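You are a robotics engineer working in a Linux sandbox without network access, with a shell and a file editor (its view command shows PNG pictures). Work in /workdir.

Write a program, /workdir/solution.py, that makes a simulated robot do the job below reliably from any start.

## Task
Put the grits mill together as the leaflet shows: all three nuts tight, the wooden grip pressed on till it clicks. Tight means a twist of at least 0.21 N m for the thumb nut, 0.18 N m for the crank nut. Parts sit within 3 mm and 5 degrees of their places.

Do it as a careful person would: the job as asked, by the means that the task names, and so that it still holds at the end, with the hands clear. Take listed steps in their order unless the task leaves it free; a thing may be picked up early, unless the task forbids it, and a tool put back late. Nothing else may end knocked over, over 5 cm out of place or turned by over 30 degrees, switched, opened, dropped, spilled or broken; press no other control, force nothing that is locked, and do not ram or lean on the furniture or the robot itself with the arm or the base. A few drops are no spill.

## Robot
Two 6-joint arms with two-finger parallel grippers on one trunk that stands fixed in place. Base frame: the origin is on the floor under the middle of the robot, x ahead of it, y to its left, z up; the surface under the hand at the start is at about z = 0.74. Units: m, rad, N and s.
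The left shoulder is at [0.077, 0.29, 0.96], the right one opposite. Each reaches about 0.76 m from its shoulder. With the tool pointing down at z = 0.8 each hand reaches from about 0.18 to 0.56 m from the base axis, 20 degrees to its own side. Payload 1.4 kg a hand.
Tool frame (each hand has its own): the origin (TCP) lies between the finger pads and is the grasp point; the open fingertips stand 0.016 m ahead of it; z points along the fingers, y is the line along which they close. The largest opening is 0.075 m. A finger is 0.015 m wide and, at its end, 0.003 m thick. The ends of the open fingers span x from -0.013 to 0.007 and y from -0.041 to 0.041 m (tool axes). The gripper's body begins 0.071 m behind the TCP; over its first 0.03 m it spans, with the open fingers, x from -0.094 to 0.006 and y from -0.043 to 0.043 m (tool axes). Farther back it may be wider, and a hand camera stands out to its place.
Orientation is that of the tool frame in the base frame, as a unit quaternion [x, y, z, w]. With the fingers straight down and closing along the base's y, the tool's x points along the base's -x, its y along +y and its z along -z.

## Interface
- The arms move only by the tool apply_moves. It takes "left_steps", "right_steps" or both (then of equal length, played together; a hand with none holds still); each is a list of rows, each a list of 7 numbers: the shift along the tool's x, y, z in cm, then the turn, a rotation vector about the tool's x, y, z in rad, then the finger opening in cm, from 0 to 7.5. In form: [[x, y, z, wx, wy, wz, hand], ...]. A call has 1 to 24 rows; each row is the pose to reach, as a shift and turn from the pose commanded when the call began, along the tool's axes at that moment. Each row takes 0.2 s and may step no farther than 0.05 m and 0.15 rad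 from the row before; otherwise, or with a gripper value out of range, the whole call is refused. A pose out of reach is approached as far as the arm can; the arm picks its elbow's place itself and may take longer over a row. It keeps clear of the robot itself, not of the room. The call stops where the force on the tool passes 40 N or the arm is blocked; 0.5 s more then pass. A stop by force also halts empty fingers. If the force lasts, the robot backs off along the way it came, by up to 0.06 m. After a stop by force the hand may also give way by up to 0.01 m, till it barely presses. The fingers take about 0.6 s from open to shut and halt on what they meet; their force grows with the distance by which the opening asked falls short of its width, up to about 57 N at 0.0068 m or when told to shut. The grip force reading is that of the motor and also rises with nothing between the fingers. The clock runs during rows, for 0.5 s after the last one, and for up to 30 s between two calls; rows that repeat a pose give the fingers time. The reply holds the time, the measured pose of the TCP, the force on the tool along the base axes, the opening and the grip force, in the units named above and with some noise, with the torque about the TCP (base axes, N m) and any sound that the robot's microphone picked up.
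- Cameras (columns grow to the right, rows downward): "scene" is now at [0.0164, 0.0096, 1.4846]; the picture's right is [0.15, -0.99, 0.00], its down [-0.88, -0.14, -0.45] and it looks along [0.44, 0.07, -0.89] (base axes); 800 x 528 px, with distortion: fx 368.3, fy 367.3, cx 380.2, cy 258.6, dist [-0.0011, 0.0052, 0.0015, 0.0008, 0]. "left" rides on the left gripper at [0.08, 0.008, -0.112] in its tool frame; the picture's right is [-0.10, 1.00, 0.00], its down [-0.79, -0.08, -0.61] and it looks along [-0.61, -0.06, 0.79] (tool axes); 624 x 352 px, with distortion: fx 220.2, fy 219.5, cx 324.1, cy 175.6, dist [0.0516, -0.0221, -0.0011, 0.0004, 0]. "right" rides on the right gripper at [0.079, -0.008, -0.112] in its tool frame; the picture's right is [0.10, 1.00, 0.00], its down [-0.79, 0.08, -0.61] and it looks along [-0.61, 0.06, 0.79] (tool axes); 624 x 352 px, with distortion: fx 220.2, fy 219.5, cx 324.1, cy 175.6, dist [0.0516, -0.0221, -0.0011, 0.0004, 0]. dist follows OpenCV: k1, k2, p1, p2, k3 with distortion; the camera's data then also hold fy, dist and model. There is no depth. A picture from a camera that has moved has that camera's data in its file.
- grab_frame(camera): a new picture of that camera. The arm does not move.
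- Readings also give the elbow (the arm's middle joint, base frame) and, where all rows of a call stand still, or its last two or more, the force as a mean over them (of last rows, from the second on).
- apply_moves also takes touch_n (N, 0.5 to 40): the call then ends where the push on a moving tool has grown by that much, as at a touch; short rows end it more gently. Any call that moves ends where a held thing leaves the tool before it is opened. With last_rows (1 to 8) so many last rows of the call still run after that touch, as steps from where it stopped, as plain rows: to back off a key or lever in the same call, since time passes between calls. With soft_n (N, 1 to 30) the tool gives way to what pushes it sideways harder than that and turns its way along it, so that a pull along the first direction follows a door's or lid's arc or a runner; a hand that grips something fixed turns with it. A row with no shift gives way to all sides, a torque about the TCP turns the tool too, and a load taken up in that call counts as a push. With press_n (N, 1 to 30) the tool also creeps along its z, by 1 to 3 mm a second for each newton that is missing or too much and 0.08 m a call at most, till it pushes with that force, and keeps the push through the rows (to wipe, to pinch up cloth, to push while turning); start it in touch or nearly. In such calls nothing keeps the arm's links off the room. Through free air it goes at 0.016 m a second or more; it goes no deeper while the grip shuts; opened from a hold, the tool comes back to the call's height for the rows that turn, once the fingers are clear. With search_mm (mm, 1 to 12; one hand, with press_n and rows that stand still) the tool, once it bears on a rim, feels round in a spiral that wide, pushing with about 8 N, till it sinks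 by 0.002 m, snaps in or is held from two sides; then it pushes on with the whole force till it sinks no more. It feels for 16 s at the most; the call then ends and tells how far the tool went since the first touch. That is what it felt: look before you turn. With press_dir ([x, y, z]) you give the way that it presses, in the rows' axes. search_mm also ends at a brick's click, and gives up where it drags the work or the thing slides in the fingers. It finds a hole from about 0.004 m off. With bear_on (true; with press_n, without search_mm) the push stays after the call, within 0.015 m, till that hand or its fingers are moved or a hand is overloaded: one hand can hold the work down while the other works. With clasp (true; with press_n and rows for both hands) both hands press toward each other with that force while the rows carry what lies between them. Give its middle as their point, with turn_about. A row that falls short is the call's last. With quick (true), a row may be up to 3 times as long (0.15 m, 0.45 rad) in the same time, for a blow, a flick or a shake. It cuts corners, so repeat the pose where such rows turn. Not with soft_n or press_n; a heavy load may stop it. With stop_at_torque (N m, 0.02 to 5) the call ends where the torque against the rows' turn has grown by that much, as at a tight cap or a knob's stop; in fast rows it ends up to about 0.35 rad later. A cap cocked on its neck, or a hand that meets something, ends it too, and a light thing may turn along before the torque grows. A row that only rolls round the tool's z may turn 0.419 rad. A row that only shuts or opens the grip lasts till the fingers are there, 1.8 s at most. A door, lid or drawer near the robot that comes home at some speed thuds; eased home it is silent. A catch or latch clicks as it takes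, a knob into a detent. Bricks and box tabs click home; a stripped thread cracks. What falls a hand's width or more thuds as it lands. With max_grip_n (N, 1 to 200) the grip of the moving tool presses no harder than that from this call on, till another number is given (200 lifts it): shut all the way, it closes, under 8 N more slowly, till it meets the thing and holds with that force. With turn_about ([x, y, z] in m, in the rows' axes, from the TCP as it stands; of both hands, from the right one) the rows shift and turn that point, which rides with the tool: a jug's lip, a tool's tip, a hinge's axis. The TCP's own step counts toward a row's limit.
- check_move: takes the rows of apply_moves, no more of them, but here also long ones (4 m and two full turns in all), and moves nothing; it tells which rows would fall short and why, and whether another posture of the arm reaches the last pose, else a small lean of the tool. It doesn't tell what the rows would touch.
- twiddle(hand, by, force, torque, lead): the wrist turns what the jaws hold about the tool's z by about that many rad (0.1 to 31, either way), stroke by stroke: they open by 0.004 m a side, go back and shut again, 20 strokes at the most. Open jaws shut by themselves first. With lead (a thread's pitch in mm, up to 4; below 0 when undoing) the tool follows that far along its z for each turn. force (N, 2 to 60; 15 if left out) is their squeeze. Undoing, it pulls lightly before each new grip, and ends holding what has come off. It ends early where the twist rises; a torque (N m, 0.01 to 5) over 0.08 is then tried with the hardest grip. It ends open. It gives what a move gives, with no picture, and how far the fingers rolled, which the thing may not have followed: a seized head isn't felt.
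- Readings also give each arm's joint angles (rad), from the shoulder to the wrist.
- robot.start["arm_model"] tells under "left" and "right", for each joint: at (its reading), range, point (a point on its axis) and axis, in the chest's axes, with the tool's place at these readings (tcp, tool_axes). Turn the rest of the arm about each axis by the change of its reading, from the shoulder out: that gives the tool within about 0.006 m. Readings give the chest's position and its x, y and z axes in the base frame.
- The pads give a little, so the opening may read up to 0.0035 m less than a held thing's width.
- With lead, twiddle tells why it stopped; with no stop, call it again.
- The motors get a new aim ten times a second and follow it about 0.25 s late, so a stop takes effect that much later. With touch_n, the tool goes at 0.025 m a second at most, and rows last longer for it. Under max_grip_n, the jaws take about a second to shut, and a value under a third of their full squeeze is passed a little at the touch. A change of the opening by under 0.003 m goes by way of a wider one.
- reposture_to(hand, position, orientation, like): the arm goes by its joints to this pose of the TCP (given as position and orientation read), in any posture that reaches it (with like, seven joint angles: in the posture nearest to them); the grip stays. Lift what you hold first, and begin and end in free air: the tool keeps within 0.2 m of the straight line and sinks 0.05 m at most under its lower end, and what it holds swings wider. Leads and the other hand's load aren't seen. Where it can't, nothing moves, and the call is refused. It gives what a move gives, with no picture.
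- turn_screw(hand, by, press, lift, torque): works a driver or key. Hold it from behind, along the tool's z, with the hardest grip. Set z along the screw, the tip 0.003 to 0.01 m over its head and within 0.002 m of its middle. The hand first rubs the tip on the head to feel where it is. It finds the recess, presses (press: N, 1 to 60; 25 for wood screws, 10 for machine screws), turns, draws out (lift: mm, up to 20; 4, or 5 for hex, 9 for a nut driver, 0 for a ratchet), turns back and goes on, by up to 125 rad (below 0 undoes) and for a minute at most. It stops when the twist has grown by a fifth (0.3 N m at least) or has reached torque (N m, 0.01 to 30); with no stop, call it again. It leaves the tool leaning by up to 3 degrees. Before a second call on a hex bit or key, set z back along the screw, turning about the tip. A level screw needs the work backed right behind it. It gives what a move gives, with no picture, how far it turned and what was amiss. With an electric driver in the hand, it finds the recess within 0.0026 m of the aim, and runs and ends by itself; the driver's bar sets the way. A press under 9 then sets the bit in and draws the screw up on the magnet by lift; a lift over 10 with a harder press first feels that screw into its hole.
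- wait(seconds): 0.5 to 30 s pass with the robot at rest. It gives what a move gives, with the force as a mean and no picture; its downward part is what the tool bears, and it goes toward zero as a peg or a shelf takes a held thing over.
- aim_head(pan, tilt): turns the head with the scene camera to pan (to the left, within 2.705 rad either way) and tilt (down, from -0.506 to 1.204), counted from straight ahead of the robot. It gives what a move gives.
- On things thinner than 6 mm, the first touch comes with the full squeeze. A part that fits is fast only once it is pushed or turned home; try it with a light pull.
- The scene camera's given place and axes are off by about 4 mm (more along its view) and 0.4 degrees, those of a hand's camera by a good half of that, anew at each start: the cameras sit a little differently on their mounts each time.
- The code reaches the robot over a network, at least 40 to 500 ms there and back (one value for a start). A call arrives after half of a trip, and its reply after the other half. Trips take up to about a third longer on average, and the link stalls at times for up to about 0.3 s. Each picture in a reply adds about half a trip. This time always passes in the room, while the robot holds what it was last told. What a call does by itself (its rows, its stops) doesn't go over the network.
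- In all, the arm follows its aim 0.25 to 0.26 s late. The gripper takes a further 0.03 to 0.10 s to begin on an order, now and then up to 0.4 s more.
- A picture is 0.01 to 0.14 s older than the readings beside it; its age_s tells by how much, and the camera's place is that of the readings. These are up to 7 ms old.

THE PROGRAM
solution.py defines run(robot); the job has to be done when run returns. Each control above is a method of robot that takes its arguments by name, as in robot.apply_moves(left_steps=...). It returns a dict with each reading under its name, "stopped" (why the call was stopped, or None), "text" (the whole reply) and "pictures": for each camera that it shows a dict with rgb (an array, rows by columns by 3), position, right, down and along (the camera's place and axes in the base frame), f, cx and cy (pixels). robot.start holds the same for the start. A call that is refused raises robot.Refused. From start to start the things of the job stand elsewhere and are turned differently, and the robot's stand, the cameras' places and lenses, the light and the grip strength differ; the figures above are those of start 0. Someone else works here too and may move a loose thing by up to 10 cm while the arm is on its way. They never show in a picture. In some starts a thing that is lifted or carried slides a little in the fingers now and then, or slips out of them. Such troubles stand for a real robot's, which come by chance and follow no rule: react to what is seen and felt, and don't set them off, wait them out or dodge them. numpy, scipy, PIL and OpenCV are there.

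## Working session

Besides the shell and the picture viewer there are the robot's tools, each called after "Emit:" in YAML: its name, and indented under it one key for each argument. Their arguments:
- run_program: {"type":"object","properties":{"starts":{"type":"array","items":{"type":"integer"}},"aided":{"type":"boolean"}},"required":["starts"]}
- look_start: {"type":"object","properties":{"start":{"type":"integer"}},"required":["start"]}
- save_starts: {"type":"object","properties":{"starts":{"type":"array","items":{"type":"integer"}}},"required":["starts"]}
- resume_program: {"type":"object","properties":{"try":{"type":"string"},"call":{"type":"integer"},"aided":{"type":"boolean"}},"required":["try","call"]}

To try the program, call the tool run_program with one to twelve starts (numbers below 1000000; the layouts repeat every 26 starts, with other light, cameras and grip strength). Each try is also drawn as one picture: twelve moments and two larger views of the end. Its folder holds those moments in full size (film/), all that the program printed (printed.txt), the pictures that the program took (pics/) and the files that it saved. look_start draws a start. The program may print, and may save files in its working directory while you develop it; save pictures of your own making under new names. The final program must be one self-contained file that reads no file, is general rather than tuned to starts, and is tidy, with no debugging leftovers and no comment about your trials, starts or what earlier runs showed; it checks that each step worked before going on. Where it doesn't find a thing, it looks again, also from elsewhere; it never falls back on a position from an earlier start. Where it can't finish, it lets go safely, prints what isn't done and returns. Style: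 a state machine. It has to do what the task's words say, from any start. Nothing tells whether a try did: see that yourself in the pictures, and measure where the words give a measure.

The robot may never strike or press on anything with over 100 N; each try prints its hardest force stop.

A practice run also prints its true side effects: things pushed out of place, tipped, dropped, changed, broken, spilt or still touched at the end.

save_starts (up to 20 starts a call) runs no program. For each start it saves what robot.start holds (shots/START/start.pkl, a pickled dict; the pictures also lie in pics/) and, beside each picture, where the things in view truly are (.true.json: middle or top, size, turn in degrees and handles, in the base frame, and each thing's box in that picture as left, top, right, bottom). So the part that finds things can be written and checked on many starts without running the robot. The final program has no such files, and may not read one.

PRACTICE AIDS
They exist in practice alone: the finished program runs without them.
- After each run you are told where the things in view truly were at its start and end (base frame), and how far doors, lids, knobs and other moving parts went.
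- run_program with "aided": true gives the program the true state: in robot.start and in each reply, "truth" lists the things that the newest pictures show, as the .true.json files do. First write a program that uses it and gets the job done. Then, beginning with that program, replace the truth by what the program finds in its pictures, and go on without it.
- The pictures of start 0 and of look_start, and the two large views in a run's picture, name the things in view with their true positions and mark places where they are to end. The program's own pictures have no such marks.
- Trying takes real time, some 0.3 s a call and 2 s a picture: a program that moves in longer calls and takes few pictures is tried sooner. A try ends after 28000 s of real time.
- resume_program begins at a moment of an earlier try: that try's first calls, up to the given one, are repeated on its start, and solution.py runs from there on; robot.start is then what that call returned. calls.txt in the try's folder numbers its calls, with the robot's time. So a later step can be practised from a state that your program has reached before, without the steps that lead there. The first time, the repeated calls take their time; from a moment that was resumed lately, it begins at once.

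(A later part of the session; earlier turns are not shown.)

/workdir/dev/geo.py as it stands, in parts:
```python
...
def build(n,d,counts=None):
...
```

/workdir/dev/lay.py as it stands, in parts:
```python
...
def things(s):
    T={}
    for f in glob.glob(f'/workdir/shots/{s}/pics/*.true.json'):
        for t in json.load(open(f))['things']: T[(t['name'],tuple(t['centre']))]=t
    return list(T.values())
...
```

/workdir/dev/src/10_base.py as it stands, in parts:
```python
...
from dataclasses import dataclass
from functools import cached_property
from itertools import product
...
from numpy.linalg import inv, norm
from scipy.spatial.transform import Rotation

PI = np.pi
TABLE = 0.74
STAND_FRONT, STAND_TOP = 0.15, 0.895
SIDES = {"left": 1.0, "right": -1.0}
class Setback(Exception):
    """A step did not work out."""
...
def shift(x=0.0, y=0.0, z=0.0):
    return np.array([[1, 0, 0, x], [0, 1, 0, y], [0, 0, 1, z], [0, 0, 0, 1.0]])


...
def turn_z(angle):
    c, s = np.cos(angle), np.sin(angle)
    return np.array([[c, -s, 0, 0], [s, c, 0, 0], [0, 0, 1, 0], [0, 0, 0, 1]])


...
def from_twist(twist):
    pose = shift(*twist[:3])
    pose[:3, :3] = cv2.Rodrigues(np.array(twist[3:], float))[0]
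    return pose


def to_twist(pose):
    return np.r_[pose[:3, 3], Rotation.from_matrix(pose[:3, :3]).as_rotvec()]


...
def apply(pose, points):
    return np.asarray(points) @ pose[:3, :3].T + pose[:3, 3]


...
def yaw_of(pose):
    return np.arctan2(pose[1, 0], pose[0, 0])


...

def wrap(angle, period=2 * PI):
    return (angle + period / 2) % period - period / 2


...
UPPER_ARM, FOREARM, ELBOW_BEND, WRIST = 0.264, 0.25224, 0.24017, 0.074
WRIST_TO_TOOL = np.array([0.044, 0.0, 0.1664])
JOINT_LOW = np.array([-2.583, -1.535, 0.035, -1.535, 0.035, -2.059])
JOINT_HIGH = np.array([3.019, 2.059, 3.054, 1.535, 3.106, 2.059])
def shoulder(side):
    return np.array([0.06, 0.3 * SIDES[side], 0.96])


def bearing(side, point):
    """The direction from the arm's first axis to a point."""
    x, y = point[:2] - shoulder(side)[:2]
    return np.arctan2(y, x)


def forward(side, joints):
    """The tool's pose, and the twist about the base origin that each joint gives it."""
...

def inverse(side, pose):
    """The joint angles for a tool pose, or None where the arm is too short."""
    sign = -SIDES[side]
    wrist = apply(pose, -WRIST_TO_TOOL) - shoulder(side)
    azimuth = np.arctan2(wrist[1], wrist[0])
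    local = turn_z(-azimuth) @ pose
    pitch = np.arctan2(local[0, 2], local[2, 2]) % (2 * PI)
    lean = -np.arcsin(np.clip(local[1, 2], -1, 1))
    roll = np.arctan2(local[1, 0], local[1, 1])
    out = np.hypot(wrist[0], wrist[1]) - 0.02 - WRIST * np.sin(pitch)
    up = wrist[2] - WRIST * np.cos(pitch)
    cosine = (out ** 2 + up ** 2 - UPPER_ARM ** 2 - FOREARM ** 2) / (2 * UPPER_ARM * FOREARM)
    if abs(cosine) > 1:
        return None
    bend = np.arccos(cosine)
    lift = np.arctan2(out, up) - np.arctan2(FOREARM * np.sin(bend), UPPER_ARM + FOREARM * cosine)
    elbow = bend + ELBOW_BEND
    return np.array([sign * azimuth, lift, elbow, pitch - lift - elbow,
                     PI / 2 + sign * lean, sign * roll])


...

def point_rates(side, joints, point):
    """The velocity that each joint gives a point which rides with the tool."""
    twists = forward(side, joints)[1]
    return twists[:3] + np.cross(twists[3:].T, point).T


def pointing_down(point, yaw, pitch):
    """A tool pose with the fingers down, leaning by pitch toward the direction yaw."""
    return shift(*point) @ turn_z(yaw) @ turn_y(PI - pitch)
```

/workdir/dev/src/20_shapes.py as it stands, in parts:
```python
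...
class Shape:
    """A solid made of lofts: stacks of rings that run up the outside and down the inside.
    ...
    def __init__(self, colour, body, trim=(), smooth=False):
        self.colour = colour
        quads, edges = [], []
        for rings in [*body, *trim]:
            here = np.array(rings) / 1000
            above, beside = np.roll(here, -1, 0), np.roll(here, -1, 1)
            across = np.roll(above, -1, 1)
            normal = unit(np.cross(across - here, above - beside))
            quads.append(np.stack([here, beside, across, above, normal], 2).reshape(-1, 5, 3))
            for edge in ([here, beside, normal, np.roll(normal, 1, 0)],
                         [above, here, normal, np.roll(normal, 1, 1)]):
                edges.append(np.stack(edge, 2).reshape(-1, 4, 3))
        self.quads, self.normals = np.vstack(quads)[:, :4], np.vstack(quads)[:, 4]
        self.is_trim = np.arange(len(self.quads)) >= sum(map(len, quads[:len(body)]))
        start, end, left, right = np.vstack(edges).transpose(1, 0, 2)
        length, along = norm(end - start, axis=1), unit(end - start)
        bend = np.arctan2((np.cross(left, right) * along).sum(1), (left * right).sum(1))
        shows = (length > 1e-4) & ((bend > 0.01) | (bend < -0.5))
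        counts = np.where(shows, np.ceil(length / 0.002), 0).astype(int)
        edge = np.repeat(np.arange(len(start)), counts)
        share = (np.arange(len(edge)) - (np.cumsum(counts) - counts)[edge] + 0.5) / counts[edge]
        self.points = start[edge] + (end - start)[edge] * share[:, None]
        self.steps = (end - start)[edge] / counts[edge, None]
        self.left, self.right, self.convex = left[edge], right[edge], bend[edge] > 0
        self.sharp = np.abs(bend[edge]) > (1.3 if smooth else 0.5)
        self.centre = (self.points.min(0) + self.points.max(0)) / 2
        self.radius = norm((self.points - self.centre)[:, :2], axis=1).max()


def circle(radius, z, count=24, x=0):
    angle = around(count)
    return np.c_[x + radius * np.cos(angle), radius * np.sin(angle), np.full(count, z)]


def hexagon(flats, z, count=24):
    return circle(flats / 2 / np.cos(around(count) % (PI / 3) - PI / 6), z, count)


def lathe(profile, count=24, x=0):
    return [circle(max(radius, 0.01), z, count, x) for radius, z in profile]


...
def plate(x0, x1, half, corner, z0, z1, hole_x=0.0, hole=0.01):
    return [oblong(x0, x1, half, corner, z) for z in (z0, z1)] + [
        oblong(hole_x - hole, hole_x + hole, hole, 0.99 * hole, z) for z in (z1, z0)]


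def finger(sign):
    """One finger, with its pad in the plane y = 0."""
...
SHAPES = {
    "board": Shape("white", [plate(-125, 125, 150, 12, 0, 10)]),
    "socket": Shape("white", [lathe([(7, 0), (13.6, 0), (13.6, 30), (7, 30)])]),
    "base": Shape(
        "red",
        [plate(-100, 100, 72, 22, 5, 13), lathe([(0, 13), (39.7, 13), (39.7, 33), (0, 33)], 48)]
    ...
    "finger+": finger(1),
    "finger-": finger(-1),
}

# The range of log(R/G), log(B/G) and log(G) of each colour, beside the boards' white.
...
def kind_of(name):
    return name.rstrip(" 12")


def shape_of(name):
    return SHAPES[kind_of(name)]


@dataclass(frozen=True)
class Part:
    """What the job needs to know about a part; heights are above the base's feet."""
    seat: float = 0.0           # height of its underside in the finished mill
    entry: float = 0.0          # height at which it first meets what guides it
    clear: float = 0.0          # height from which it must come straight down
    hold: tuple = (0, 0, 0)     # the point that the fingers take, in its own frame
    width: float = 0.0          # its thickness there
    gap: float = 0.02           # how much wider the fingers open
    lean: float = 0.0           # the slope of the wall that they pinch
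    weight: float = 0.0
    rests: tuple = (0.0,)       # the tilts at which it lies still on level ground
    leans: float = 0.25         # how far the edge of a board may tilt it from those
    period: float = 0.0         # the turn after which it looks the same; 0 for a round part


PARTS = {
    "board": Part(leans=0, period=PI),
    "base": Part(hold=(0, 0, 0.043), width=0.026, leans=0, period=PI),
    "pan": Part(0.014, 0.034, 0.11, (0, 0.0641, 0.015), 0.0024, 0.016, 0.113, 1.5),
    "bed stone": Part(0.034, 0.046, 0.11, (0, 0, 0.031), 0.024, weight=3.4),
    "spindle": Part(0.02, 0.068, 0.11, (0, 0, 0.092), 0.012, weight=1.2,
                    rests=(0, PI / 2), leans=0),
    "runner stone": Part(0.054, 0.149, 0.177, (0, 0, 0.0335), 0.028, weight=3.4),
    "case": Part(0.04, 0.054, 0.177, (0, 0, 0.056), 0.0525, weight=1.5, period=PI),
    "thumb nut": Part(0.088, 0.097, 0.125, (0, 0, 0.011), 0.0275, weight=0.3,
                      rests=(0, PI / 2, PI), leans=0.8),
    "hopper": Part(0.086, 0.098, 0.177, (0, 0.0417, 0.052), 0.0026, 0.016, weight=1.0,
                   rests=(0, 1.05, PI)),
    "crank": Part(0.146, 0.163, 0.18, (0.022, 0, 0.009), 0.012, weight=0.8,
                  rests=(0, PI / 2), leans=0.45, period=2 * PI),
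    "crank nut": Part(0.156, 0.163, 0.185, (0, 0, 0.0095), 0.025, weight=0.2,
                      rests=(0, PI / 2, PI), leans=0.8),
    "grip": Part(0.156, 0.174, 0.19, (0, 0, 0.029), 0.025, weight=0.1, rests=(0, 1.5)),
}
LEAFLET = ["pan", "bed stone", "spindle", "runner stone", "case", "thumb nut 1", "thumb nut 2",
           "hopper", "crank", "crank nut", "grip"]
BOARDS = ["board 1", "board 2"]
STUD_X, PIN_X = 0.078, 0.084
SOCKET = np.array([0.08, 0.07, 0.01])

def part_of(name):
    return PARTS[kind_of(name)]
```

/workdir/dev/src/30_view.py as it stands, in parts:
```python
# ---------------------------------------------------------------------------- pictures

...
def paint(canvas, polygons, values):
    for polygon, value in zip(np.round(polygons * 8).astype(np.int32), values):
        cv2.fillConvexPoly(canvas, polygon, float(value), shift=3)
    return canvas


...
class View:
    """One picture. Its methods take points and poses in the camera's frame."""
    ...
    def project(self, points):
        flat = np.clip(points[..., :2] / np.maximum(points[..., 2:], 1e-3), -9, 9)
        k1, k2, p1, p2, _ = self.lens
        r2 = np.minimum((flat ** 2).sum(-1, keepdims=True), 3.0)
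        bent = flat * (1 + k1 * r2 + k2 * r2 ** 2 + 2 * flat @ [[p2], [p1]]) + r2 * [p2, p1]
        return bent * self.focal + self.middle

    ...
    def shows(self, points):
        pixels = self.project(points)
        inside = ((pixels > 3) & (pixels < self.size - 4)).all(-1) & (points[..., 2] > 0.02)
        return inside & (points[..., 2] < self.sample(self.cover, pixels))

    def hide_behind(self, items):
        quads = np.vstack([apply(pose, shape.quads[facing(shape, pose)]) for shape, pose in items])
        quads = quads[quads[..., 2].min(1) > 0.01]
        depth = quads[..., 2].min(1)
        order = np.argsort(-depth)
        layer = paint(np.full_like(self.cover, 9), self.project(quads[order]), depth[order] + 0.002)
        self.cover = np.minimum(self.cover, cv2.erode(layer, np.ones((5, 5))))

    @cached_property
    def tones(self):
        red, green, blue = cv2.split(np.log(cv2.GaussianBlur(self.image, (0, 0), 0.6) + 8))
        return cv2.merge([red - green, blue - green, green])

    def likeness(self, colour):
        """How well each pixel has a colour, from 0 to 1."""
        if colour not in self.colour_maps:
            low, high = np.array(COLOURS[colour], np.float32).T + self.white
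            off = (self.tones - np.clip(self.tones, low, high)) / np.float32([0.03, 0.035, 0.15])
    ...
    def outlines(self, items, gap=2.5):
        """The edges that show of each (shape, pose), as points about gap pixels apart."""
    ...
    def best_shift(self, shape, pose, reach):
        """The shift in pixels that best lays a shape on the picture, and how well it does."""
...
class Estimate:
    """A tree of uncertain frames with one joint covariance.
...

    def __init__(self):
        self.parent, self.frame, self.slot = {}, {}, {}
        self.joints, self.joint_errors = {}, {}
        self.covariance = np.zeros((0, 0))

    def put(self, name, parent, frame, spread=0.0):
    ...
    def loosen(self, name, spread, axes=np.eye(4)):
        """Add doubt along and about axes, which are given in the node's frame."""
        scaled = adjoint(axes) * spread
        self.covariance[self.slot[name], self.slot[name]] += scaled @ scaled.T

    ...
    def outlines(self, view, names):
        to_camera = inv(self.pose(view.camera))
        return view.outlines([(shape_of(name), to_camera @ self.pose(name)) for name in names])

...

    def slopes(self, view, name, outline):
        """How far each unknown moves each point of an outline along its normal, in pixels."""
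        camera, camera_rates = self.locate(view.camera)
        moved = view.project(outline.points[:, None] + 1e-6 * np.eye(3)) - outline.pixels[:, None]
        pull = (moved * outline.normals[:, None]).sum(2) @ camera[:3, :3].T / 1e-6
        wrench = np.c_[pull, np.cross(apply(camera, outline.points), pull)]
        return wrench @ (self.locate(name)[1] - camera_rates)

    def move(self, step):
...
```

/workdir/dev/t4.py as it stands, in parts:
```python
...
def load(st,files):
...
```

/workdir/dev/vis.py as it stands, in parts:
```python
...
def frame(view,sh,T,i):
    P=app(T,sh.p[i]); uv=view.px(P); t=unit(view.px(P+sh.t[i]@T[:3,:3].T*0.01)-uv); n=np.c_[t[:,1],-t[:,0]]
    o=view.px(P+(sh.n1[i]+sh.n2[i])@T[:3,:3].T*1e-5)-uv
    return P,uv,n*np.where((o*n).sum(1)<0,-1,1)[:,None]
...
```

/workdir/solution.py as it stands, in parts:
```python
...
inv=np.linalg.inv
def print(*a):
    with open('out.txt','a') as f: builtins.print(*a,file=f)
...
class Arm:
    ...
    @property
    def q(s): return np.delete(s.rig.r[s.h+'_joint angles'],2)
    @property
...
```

```bash
cd /workdir; python - <<'E'
import re
p='dev/src/10_base.py'; s=open(p).read()
a=s.index('def inverse(side, pose):'); b=s.index('def point_rates')
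s=s[:a]+'''def inverse(side, poses):
    """The joint angles for tool poses; the arm is stretched where it is too short."""
    sign, axes = -SIDES[side], poses[..., :3, :3]
    x, y, z = np.moveaxis(poses[..., :3, 3] - axes @ WRIST_TO_TOOL - shoulder(side), -1, 0)
    azimuth = np.arctan2(y, x)
    c, s = np.cos(azimuth)[..., None], np.sin(azimuth)[..., None]
    ahead = c * axes[..., 0, :] + s * axes[..., 1, :]
    aside = c * axes[..., 1, :] - s * axes[..., 0, :]
    pitch = np.arctan2(ahead[..., 2], axes[..., 2, 2]) % (2 * PI)
    lean = -np.arcsin(np.clip(aside[..., 2], -1, 1))
    roll = np.arctan2(aside[..., 0], aside[..., 1])
    out, up = np.hypot(x, y) - 0.02 - WRIST * np.sin(pitch), z - WRIST * np.cos(pitch)
    cosine = (out ** 2 + up ** 2 - UPPER_ARM ** 2 - FOREARM ** 2) / (2 * UPPER_ARM * FOREARM)
    bend = np.arccos(np.clip(cosine, -1, 1))
    lift = np.arctan2(out, up) - np.angle(UPPER_ARM + FOREARM * np.exp(1j * bend))
    elbow = bend + ELBOW_BEND
    return np.stack([sign * azimuth, lift, elbow, pitch - lift - elbow,
                     PI / 2 + sign * lean, sign * roll], -1)


def slack(joints):
    """How far postures are from the joints' ends and from a stretched arm."""
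    return np.minimum(np.minimum(joints - JOINT_LOW, JOINT_HIGH - joints).min(-1),
                      (joints[..., 2] - ELBOW_BEND - 0.1) / 2)


'''+s[b:]
s=s.replace("STAND_FRONT, STAND_TOP = 0.15, 0.895","STAND_FRONT, STAND_TOP = 0.16, 0.9")
s=s.replace("from scipy.spatial.transform import Rotation","from scipy.spatial import cKDTree\nfrom scipy.spatial.transform import Rotation")
s=s.replace("from functools import cached_property","from functools import cache, cached_property")
s=s.replace('''def wrap(angle''','''def levelled(pose):
    return shift(*pose[:3, 3]) @ turn_z(yaw_of(pose))


def wrap(angle''')
open(p,'w').write(s)

p='dev/src/20_shapes.py'; s=open(p).read()
s=s.replace('''        self.radius = norm((self.points - self.centre)[:, :2], axis=1).max()
''','''        self.radius = norm((self.points - self.centre)[:, :2], axis=1).max()
        self.height = self.points[:, 2].max()

    @cache
    def cloud(self, spacing):
        """Points all over the surface."""
        patches = []
        for a, b, c, d in self.quads:
            u, v = (np.linspace(0, 1, int(size / spacing) + 2)[:, None]
                    for size in (max(norm(b - a), norm(c - d)), norm(d - a)))
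            low, high = a + (b - a) * u, d + (c - d) * u
            patches.append((low + (high - low) * v[:, None]).reshape(-1, 3))
        points = np.vstack(patches)
        return points[np.unique(points // spacing, axis=0, return_index=True)[1]]
''')
s=s.replace('''    "finger-": finger(-1),
''','''    "finger-": finger(-1),
    "palm": Shape("black", [plate(-94, 7, 62, 1, -135, -66)]),
''')
a=s.index('@dataclass(frozen=True)'); b=s.index('LEAFLET =')
s=s[:a]+'''@dataclass(frozen=True)
class Part:
    """What the job needs to know about a part; heights are above the base's feet."""
    host: str = ""              # the part that it goes onto
    seat: float = 0.0           # height of its underside in the finished mill
    entry: float = 0.0          # height at which it first meets what guides it
    clear: float = 0.0          # height from which it must come straight down
    hold: tuple = (0, 0, 0)     # the point that the fingers take, in its own frame
    width: float = 0.0          # its thickness there
    weight: float = 0.0
    key: float = 0.0            # height at which its hexagon has to match
    thread: float = 0.0         # the pitch of its thread
    gap: float = 0.02           # how much wider than it the fingers open
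    slope: float = 0.0          # the lean of the wall that they pinch
    rests: tuple = (0.0,)       # the tilts at which it lies still on level ground
    leans: float = 0.25         # how far the edge of a board may tilt it from those
    period: float = 0.0         # the turn after which it looks the same; 0 for a round part


PARTS = {
    "board": Part(leans=0, period=PI),
    "base": Part(hold=(0, 0, 0.043), width=0.026, leans=0, period=PI),
    "pan": Part("base", 0.014, 0.034, 0.11, (0, 0.0641, 0.015), 0.0024, 1.5,
                gap=0.016, slope=0.113),
    "bed stone": Part("base", 0.034, 0.045, 0.11, (0, 0, 0.031), 0.024, 3.4, key=0.045),
    "spindle": Part("base", 0.02, 0.068, 0.11, (0, 0, 0.092), 0.012, 1.2,
                    rests=(PI / 2,), leans=0),
    "runner stone": Part("spindle", 0.054, 0.149, 0.177, (0, 0, 0.0335), 0.028, 3.4, key=0.075),
    "case": Part("base", 0.04, 0.054, 0.177, (0, 0, 0.056), 0.0525, 1.5, period=PI),
    "thumb nut": Part("base", 0.088, 0.097, 0.12, (0, 0, 0.011), 0.0275, 0.3, thread=0.00125,
                      gap=0.014, rests=(0, PI / 2, PI), leans=0.8),
    "hopper": Part("case", 0.086, 0.098, 0.177, (0, 0.0417, 0.052), 0.0026, 1.0,
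                   gap=0.016, rests=(0, 1.05, PI)),
    "crank": Part("spindle", 0.146, 0.163, 0.18, (0.024, 0, 0.0095), 0.012, 0.8, key=0.156,
                  rests=(0, PI / 2, -PI / 2), leans=0.45, period=2 * PI),
    "crank nut": Part("spindle", 0.156, 0.163, 0.185, (0, 0, 0.0105), 0.025, 0.2, thread=0.00125,
                      gap=0.014, rests=(0, PI / 2, PI), leans=0.8),
    "grip": Part("crank", 0.156, 0.174, 0.19, (0, 0, 0.029), 0.025, 0.1,
                 rests=(0, 1.5), leans=0),
}
'''+s[b:]
s=s.replace("STUD_X, PIN_X = 0.078, 0.084\n",'''OFF_AXIS = {"thumb nut 1": 0.078, "thumb nut 2": -0.078, "grip": 0.084}
SLABS = {"board": (0.125, 0.15, 0.01), "base": (0.1, 0.072, 0.013)}
''')
s=s.rstrip()+'''


def seat_on_host(name):
    part = part_of(name)
    return shift(OFF_AXIS.get(name, 0), 0, part.seat - PARTS[part.host].seat)


def filled(radius, *spans):
    """Balls (x, y, z, radius) that fill a box."""
    return list(product(*(np.linspace(low + radius, high - radius,
                                      max(1, round((high - low) / radius / 1.3)))
                          for low, high in spans), [radius]))


@cache
def hand_balls(opening):
    """The room that a hand takes up: its body, camera, bracket, wrist and fingers."""
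    balls = (filled(21, (-96, 9), (-60, 60), (-110, -67))
             + filled(20, (55, 113), (-28, 28), (-155, -94))
             + filled(40, (-88, 60), (-40, 40), (-190, -105))
             + filled(50, (-94, 6), (-50, 50), (-280, -140)))
    for z in (13.5, 10, 6, 1, -5, -12, -21, -32, -45, -60):
        radius = np.interp(z, (-60, -13, 13.5), (14, 4, 1.5))
        back = np.interp(z, (-60, 13.5), (-96, -7))
        balls += [(x, way * (500 * opening + radius), z, radius)
                  for x, _ in filled(radius, (back, 6)) for way in (1, -1)]
    return np.array(balls) / 1000

'''
open(p,'w').write(s)

p='dev/src/30_view.py'; s=open(p).read()
s=s.replace('''    def __init__(self):
        self.parent, self.frame, self.slot = {}, {}, {}
        self.joints, self.joint_errors = {}, {}
        self.covariance = np.zeros((0, 0))
''','''    def __init__(self, joints=()):
        self.parent, self.frame, self.slot = {}, {}, {}
        self.joints, self.joint_errors = joints, {side: np.zeros(6) for side in joints}
        self.covariance = np.zeros((0, 0))

    def fork(self):
        """A copy that goes on following the same joint readings."""
        return copy.deepcopy(self, {id(self.joints): self.joints})
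''')
s=s.replace('''    def slopes(self, view, name, outline):''','''    def shift_onto(self, view, name, reach):
        """Make a first rough step toward the place in the picture that suits a thing best."""
        outline = self.outlines(view, [name])[0]
        if len(outline.points) > 8:
            pose = inv(self.pose(view.camera)) @ self.pose(name)
            offsets = outline.normals @ view.best_shift(shape_of(name), pose, reach)[0]
            slopes = self.slopes(view, name, outline)
            pull = self.covariance @ slopes.T * 2 / len(offsets)
            self.move(np.linalg.solve(np.eye(len(pull)) + pull @ slopes, pull @ offsets))

    def slopes(self, view, name, outline):''')
s=s.replace('''    @cached_property
    def tones(self):''','''    def hide_balls(self, centres, radii):
        for centre, radius in zip(centres, radii):
            if centre[2] > radius:
                ring = circle(radius, 0, 12) @ np.roll(np.linalg.svd([centre])[2], -1, 0)
                paint(self.cover, [self.project(centre + ring)], [0])

    @cached_property
    def tones(self):''')
s=s.replace("np.round(polygons * 8)","np.round(np.multiply(polygons, 8))")
open(p,'w').write(s)
E
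cat > dev/src/40_world.py <<'E'
# ---------------------------------------------------------------------------- what is where

class Link:
    """The robot and its newest readings."""

    def __init__(self, robot):
        self.robot, self.joints = robot, {}
        self.note(robot.start)

    def note(self, reading):
        self.reading = reading
        for side in SIDES:
            self.joints[side] = np.delete(reading[f"{side}_joint angles"], 2)
        return reading

    def call(self, control, **arguments):
        try:
            return self.note(getattr(self.robot, control)(**arguments))
        except self.robot.Refused as refusal:
            raise Setback(f"{control} was refused: {refusal}") from refusal

    def picture(self, camera):
        return self.robot.grab_frame(camera=camera)["pictures"][camera]


class Obstacles:
    """The table, the robot's stand and a cloud of points."""
    FAR = 0.08

    def __init__(self, cloud):
        self.tree = cKDTree(cloud, balanced_tree=False)

    def gaps(self, poses, balls):
        """The free room round each ball at each pose."""
        centres = np.swapaxes(poses[..., :3, :3] @ balls[:, :3].T + poses[..., :3, 3:], -1, -2)
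        x, z = centres[..., 0], centres[..., 2]
        stand = np.hypot(np.maximum(x - STAND_FRONT, 0), np.maximum(z - STAND_TOP, 0))
        things = self.tree.query(centres, eps=0.05, distance_upper_bound=self.FAR)[0]
        return np.min([things, stand, z - TABLE], axis=0) - balls[:, 3]


Guess = namedtuple("Guess", "score pose spread odds")
CELL = 0.004
GRID = np.dstack(np.meshgrid(np.arange(0.17, 0.76, CELL), np.arange(-0.68, 0.76, CELL),
                             indexing="ij"))
FLAT = (0.01, 0.01, 0.0007, 0.005, 0.005, 0.3)
UNEVEN = (0.01, 0.01, 0.003, 0.2, 0.2, 0.3)


def at_height(spots, z):
    return np.concatenate([spots, np.full((*spots.shape[:-1], 1), z)], -1)


def put_thing(estimate, name, parent, pose, spread, axes=None):
    """Set a thing at a pose, with doubt along axes that are level through its middle if not given."""
    if axes is None:
        axes = shift(*apply(pose, shape_of(name).centre))
    estimate.put(name, parent, inv(estimate.pose(parent)) @ pose)
    estimate.loosen(name, spread, inv(pose) @ axes)
    if not part_of(name).period:
        roll = estimate.slot[name].stop - 1
        estimate.covariance[roll] = estimate.covariance[:, roll] = 0


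class World:
    """Where the things and the arms truly are, as far as the pictures have shown it."""

    def __init__(self, link):
        self.link = link
        self.estimate = estimate = Estimate(link.joints)
        self.things, self.mill = [], []
        self.held = {}
        self.whites, self.mounts = {}, {}
        self.on_table = np.ones(GRID.shape[:2], bool)
        estimate.put("head", None, np.eye(4))
        estimate.put("scene camera", "head", np.eye(4), (0.004, 0.004, 0.006, 0.007, 0.007, 0.007))
        for side in SIDES:
            given = View(side, link.reading["pictures"][side]).given
            self.mounts[side] = inv(forward(side, link.joints[side])[0]) @ given
            estimate.put(f"{side} foot", None, np.eye(4))
            estimate.loosen(f"{side} foot", [0.005] * 3 + [0.004] * 3, shift(*shoulder(side)))
            estimate.put(side, f"{side} foot", None, (0.006, 0.005, 0.005, 0.03, 0.03, 0.03))
            estimate.put(f"{side} hand", side, np.eye(4))
            estimate.put(f"{side} camera", f"{side} hand", self.mounts[side],
                         (0.0025, 0.0025, 0.003, 0.004, 0.004, 0.004))

    def pose(self, name):
        return self.estimate.pose(name)

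    def middle(self, name):
        return apply(self.pose(name), shape_of(name).centre)

    def seat(self, name):
        return self.pose(part_of(name).host) @ seat_on_host(name)

    def put(self, name, parent, pose, spread, axes=None):
        put_thing(self.estimate, name, parent, pose, spread, axes)
        if name not in self.things:
            self.things.append(name)

    def forget(self, name):
        self.things = [thing for thing in self.things if thing != name]

    def loose(self):
        return [name for name in self.things
                if name in LEAFLET and name not in [*self.mill, *self.held.values()]]

    def obstacles(self, without=()):
        names = [name for name in self.things if name not in [*without, *self.held.values()]]
        return Obstacles(np.vstack([np.zeros((1, 3))] + [
            apply(self.pose(name), shape_of(name).cloud(0.0025)) for name in names]))

    def ground(self, name, points):
        """The height of what would bear the named thing at each point."""
        height = np.full(points.shape[:-1], TABLE)
        for slab in self.things:
            if kind_of(slab) in SLABS and kind_of(name) not in SLABS:
                *halves, top = SLABS[kind_of(slab)]
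                over = (np.abs(apply(inv(self.pose(slab)), points)[..., :2]) < halves).all(-1)
                height[over] = TABLE + top
        return height

    def resting(self, name, pose, spot=None):
        """A pose let down onto the ground, with the thing's middle over spot."""
        if spot is not None:
            pose = shift(*(spot[:2] - apply(pose, shape_of(name).centre)[:2])) @ pose
        points = apply(pose, shape_of(name).points)
        return shift(z=(self.ground(name, points) - points[:, 2]).max()) @ pose

    def is_level(self, name, spot, margin):
        ring = circle(shape_of(name).radius + margin, TABLE) + np.r_[spot[:2], 0]
        return np.ptp(self.ground(name, ring)) == 0

    # Looking

    def take_picture(self, camera):
        """A new picture, with the robot's own parts masked."""
        view, estimate = View(f"{camera} camera", self.link.picture(camera)), self.estimate
        if camera == "scene":
            estimate.put("head", None, view.given, [0.0003] * 3 + [0.001] * 3)
        else:
            self.link.joints[camera] = inverse(camera, view.given @ inv(self.mounts[camera]))
            hand, half = f"{camera} hand", self.link.reading[f"{camera}_grip_width"] / 2
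            estimate.put(hand, camera, np.eye(4), [0.0006] * 3 + [0.003] * 3)
            estimate.put("finger+", hand, shift(y=half), [0.0003] * 3 + [0] * 3)
            estimate.put("finger-", hand, shift(y=-half), [0.0003] * 3 + [0] * 3)
            view.hide_behind([(SHAPES["palm"], inv(estimate.frame[view.camera]))])
        to_camera = inv(self.pose(view.camera))
        for side in set(SIDES) - {camera}:
            balls = hand_balls(0.05)
            view.hide_balls(apply(to_camera @ self.pose(side), balls[:, :3]), balls[:, 3] + 0.005)
        view.white = self.whites.get(camera, view.white)
        return view

    def hide(self, view, names):
        to_camera = inv(self.pose(view.camera))
        if names:
            view.hide_behind([(shape_of(name), to_camera @ self.pose(name)) for name in names])

    def in_view(self, view, names):
        to_camera = inv(self.pose(view.camera))
        return [name for name in names
                if view.shows(apply(to_camera @ self.pose(name), shape_of(name).points[::7])).any()]

E
cat > dev/src/50_arm.py <<'E'
# ---------------------------------------------------------------------------- moving an arm

STIFFNESS = np.array([80, 80, 80, 10, 10, 10.0])
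SHOULDER_LIFT = np.array([0, -1.0, 0, 0, 0, 0])
PAD = np.array([-0.0015, 0, 0.007])     # the point between the fingers that takes a part


def eased(count):
    """Shares of a way for about count full steps, with a soft start and end."""
    steps = np.r_[0.5, np.ones(max(int(count), 0)), 0.6, 0.25]
    return np.cumsum(steps) / steps.sum()


class Arm:
    """One arm. Poses are true ones, and the commands lead the joints by their friction."""

    def __init__(self, side, world):
        self.side, self.world, self.link = side, world, world.link
        self.aim, self.adrift = forward(side, self.joints)[0], True
        self.opening, self.load = 0.05, 0.0
        spot = shoulder(side) + (0.03, 0.24 * SIDES[side], 0.06)
        self.rest = inverse(side, pointing_down(spot, bearing(side, spot), 0.1))

    @property
    def joints(self):
        return self.link.joints[self.side]

    @property
    def pose(self):
        return self.world.pose(f"{self.side} hand")

    @property
    def held(self):
        return self.world.held.get(self.side)

    @property
    def grasp(self):
        """The tool's pose in the frame of the part that it holds."""
        return inv(self.world.estimate.frame[self.held])

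    def reads(self, what):
        return np.asarray(self.link.reading[f"{self.side}_{what}"])

    def solve(self, poses):
        """The joint readings at which the tool truly has these poses."""
        estimate = self.world.estimate
        foot, hand = (inv(estimate.frame[f"{self.side} {node}"]) for node in ("foot", "hand"))
        return inverse(self.side, foot @ poses @ hand) - estimate.joint_errors[self.side]

    def lead(self, joints, way, force):
        """How far the command must lie from the joints to move them one way and exert a force."""
        far = (UPPER_ARM * np.sin(joints[1]) - 0.35
               + FOREARM * np.sin(joints[1] + joints[2] - ELBOW_BEND))
        up = np.array([0.004, 0.018 + 0.045 * far, 0.010, 0.011, 0.011, 0.011])
        down = np.array([0.004, 0.022 + 0.083 * far, 0.018, 0.011, 0.011, 0.011])
        rates = point_rates(self.side, joints, apply(forward(self.side, joints)[0], PAD))
        torque = (np.asarray(force) + (0, 0, self.load)) @ rates
        return (up - down) / 2 + way * (up + down) / 2 + torque / STIFFNESS

    def send(self, commands, **options):
        """Command poses as they are read; tells whether a stop on torque ended the move."""
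        rows = [self.aim]
        for command in commands:
            last = rows[-1]
            step = to_twist(inv(last) @ command)
            count = int(max(norm(step[:3]) / 0.048, norm(step[3:]) / 0.145)) + 1
            rows += [last @ from_twist(step * (k + 1) / count) for k in range(count)]
        for first in range(1, len(rows), 21):
            batch = rows[first:first + 21]
            twists = [to_twist(inv(self.aim) @ row) for row in batch]
            options[f"{self.side}_steps"] = [
                np.r_[100 * twist[:3], twist[3:], 100 * self.opening].tolist() for twist in twists]
            reply = self.link.call("apply_moves", **options)
            self.aim = batch[-1]
            trouble = reply["stopped"] or ("out of reach" in reply["text"] and "out of reach")
            if trouble:
                self.aim = forward(self.side, self.joints + self.lead(self.joints, 0, 0))[0]
                self.adrift = True
                if "stop_at_torque" in options and "torque" in trouble:
                    return True
                raise Setback(f"the {self.side} arm stopped: {trouble}")
        return False

    def play(self, postures, force=0.0, **options):
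        """Go through joint postures, one to a row."""
        if slack(np.array(postures)).min() < min(0, slack(self.joints) - 0.03):
            raise Setback(f"the {self.side} arm does not reach that far")
        last, way, commands = self.joints, np.zeros(6), []
        for joints in postures:
            moves = np.abs(joints - last) > 0.0015
            way, last = np.where(moves, np.sign(joints - last), way), np.where(moves, joints, last)
            commands.append(forward(self.side, joints + self.lead(joints, way, force))[0])
        return self.send(commands + commands[-1:], **options)

    def slide(self, pose, speed=0.015, force=0.0):
        """Go straight to a pose, by about speed metres a row."""
        start = self.pose
        twist = to_twist(inv(start) @ pose)
        shares = eased(max(norm(twist[:3]) / speed, norm(twist[3:]) / 0.1))
        self.play(self.solve(np.array([start @ from_twist(twist * k) for k in shares])), force)

    def relax(self):
        self.play([self.joints])

    def nudge(self, point, offset):
        """Move a point that rides with the tool a little sideways, by the wrist alone."""
        rates = point_rates(self.side, self.joints, point)[:2, 3:5]
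        step = np.linalg.solve(rates.T @ rates + 0.001 * np.eye(2), rates.T @ offset)
        self.play([self.joints + np.r_[0, 0, 0, step - run_up, 0]
                   for run_up in (0.016, 0.016, 0.008, 0)])

    def set_fingers(self, opening):
        self.opening = opening
        self.send([self.aim] * 2)

    def balls(self):
        """The room that the hand and its load take up."""
        balls = hand_balls(round(max(self.opening, float(self.reads("grip_width"))), 3))
        if self.held:
            points = apply(inv(self.grasp), shape_of(self.held).cloud(0.01))
            balls = np.vstack([balls, at_height(points, 0.002)])
        return balls

    def travel(self, goal):
        """Go to a joint posture, over whatever is in the way."""
        if self.adrift:
            self.link.call("reposture_to", hand=self.side, position=self.aim[:3, 3].tolist(),
                           orientation=Rotation.from_matrix(self.aim[:3, :3]).as_quat().tolist(),
                           like=self.reads("joint angles").tolist())
            self.adrift = False
        estimate, obstacles, balls = self.world.estimate, self.world.obstacles(), self.balls()
        foot, errors = estimate.frame[f"{self.side} foot"], estimate.joint_errors[self.side]
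        best, widest = None, -np.inf
        for first, second in sorted(product((0, 0.12, 0.25, 0.4, 0.6, 0.85), repeat=2), key=sum):
            corners = np.array([self.joints, self.joints + first * SHOULDER_LIFT,
                                goal + second * SHOULDER_LIFT, goal])
            tools = np.array([foot @ forward(self.side, joints + errors)[0]
                              for joints in self.along(corners, 0.05)])
            gaps = obstacles.gaps(tools, balls).min(1)
            from_ends = [gaps[end] - 0.002 + 0.2 * norm(tools[:, :3, 3] - tools[end, :3, 3], axis=1)
                         for end in (0, -1)]
            spare = (gaps - np.minimum(np.minimum(*from_ends), 0.025)).min()
            if spare > widest:
                best, widest = corners, spare
            if spare >= 0:
                break
        self.play(self.along(best, 0.1))
        estimate.loosen(self.side, (0.001, 0.0015, 0.0015, 0.002, 0.002, 0.002))

    @staticmethod
    def along(corners, pace):
        lengths = norm(np.diff(corners, axis=0) * (1.2, 1.4, 1, 0.7, 0.8, 0.8), axis=1) + 1e-6
        marks = np.r_[0, np.cumsum(lengths)]
        stops = eased(marks[-1] / pace) * marks[-1]
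        return np.array([np.interp(stops, marks, column) for column in corners.T]).T

    def go(self, pose):
        self.travel(self.solve(pose))

    def park(self):
        if np.abs(self.joints - self.rest).max() > 0.1:
            self.travel(self.rest)

    def viewpoint(self, point, distance, aside=0.0):
        """A free pose with the fingers aimed at a point, and how awkward it is."""
        choices = np.array(list(product(np.linspace(-1.8, 1.8, 13), np.linspace(-0.3, 1.1, 8),
                                        (0, 0.04, 0.08))))
        poses = np.array([pointing_down(point, bearing(self.side, point) + yaw, pitch)
                          @ shift(z=-distance - more) for yaw, pitch, more in choices])
        cost = np.abs(choices - (aside, 0.1, 0)) @ (0.4, 1, 10)
        cost[slack(self.solve(poses)) < 0.08] = np.inf
        obstacles = self.world.obstacles()
        for index in np.argsort(cost)[:np.isfinite(cost).sum()]:
            if obstacles.gaps(poses[index], self.balls()).min() > 0.02:
                return poses[index], cost[index]
        return None, np.inf

E
cat > dev/build.sh <<'E'
#!/bin/bash
# usage: build.sh [extra files appended]
cd /workdir
python - "$@" <<'P'
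import sys,glob
parts=[open(f).read().strip('\n') for f in sorted(glob.glob('dev/src/*.py'))]
core='\n\n\n'.join(parts)+'\n'
open('dev/core.py','w').write(core)
open('solution.py','w').write(core+''.join('\n\n'+open(f).read() for f in sys.argv[1:]))
P
E
cat > dev/truthlib.py <<'E'
TNAMES={'grits mill base':'base','meal pan':'pan','bed stone':'bed stone','mill spindle':'spindle','runner stone':'runner stone','stone case':'case','hopper':'hopper','mill crank':'crank','thumb nut':'thumb nut','crank nut':'crank nut','crank grip':'grip','white board':'board'}
def true_things(truth):
    out={}
    for t in truth:
        k=TNAMES.get(t['name'])
        if not k: continue
        n=k
        if k in('board','thumb nut'): n=k+(' 2' if k+' 1' in out else ' 1')
        c=np.array(t['centre'],float); T=shift(*c)@turn_z(np.radians(t['yaw']))@shift(*-SHAPES[k].centre)
        if t['tilt']==0: T[2,3]=t['foot_top_z'][0]
        out[n]=(T,t)
    return out
E
cat > dev/pr5.py <<'E'
import pickle, traceback
def run(robot):
    LOG=[]; link=Link(robot); w=World(link); arms=[Arm(s,w) for s in SIDES]
    def pic(c,tag):
        r=robot.grab_frame(camera=c); LOG.append(dict(kind='pic',h=c,tag=tag,pic=r['pictures'][c],truth=r.get('truth'),r={k:v for k,v in link.reading.items() if k not in('pictures','truth')})); return r['truth']
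    LOG.append(dict(kind='start',r=robot.start))
    try:
        for a in arms: a.park()
        link.call('aim_head',pan=0.05,tilt=1.05)
        tt=true_things(pic('scene','parked'))
        for n,(T,t) in tt.items(): w.put(n,None,T,0)
        for a in arms:
            for aside in (0.5,-0.5):
                P,c=a.viewpoint(w.middle('base'),0.13,aside); a.go(P); pic(a.side,'base')
            for n in sorted((n for n in tt if n in LEAFLET),key=lambda n:SIDES[a.side]*bearing(a.side,w.middle(n))):
                m=w.middle(n)
                if (m[1]>0)!=(a.side=='left'): continue
                P,c=a.viewpoint(m,0.06+shape_of(n).height/2)
                if P is None: print('no view',n); continue
                q=a.solve(P); a.go(P); pic(a.side,n); LOG[-1]['dq']=a.joints-q
            a.park()
    except Exception: print(traceback.format_exc()[-300:])
    pickle.dump(LOG,open('log.pkl','wb'))
E
chmod +x dev/build.sh; dev/build.sh dev/truthlib.py dev/pr5.py
cat > dev/t11.py <<'E'
import sys,pickle,time; sys.path[:0]=['/workdir','/workdir/dev']
from solution import *
import lay
class R:
    class Refused(Exception): pass
    def __init__(s,n):
        s.start=pickle.load(open(f'/workdir/shots/{n}/start.pkl','rb')); s.r=dict(s.start); s.n=n; s.cmd={}; s.t=0
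    def setp(s,h,T): s.cmd[h]=T; s.r[h+'_joint angles']=np.insert(inverse(h,T),2,0); return dict(s.r)
    def reposture_to(s,hand,position,orientation,like):
        T=shift(*position); T[:3,:3]=Rotation.from_quat(orientation).as_matrix(); return s.setp(hand,T)
    def apply_moves(s,**k):
        h='left' if 'left_steps' in k else 'right'; r=np.array(k[h+'_steps']); s.t+=len(r)*.2+.8
        d=np.diff(np.vstack([np.zeros(7),r]),axis=0); assert norm(d[:,:3],axis=1).max()<5
        if norm(d[:,3:6],axis=1).max()>.15: print('rv step',norm(d[:,3:6],axis=1).max())
        return s.setp(h,s.cmd[h]@from_twist(r[-1,:6]/[100,100,100,1,1,1]))
    def aim_head(s,**k): return dict(s.r)
    def grab_frame(s,camera): return dict(pictures=s.start['pictures'],truth=lay.things(s.n))
for n in (0,2,8,15):
    r=R(n); t=time.time(); run(r); w=World(Link(r)); print(n,r.t,time.time()-t,w.mounts['left'][:3,3].round(4),Arm('left',w).rest.round(2))
E
cd /tmp; python /workdir/dev/t11.py
```

```text
0 91.60000000000001 2.2367916107177734 [ 0.0788  0.0069 -0.1124] [-1.45 -0.03  1.68  1.39  1.57 -0.  ]
2 90.8 2.1148886680603027 [ 0.0797  0.0068 -0.1127] [-1.45 -0.03  1.68  1.39  1.57 -0.  ]
8 85.4 2.1424055099487305 [ 0.0803  0.0082 -0.1126] [-1.45 -0.03  1.68  1.39  1.57 -0.  ]
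15 85.6 2.039593458175659 [ 0.0786  0.007  -0.1126] [-1.45 -0.03  1.68  1.39  1.57 -0.  ]
```

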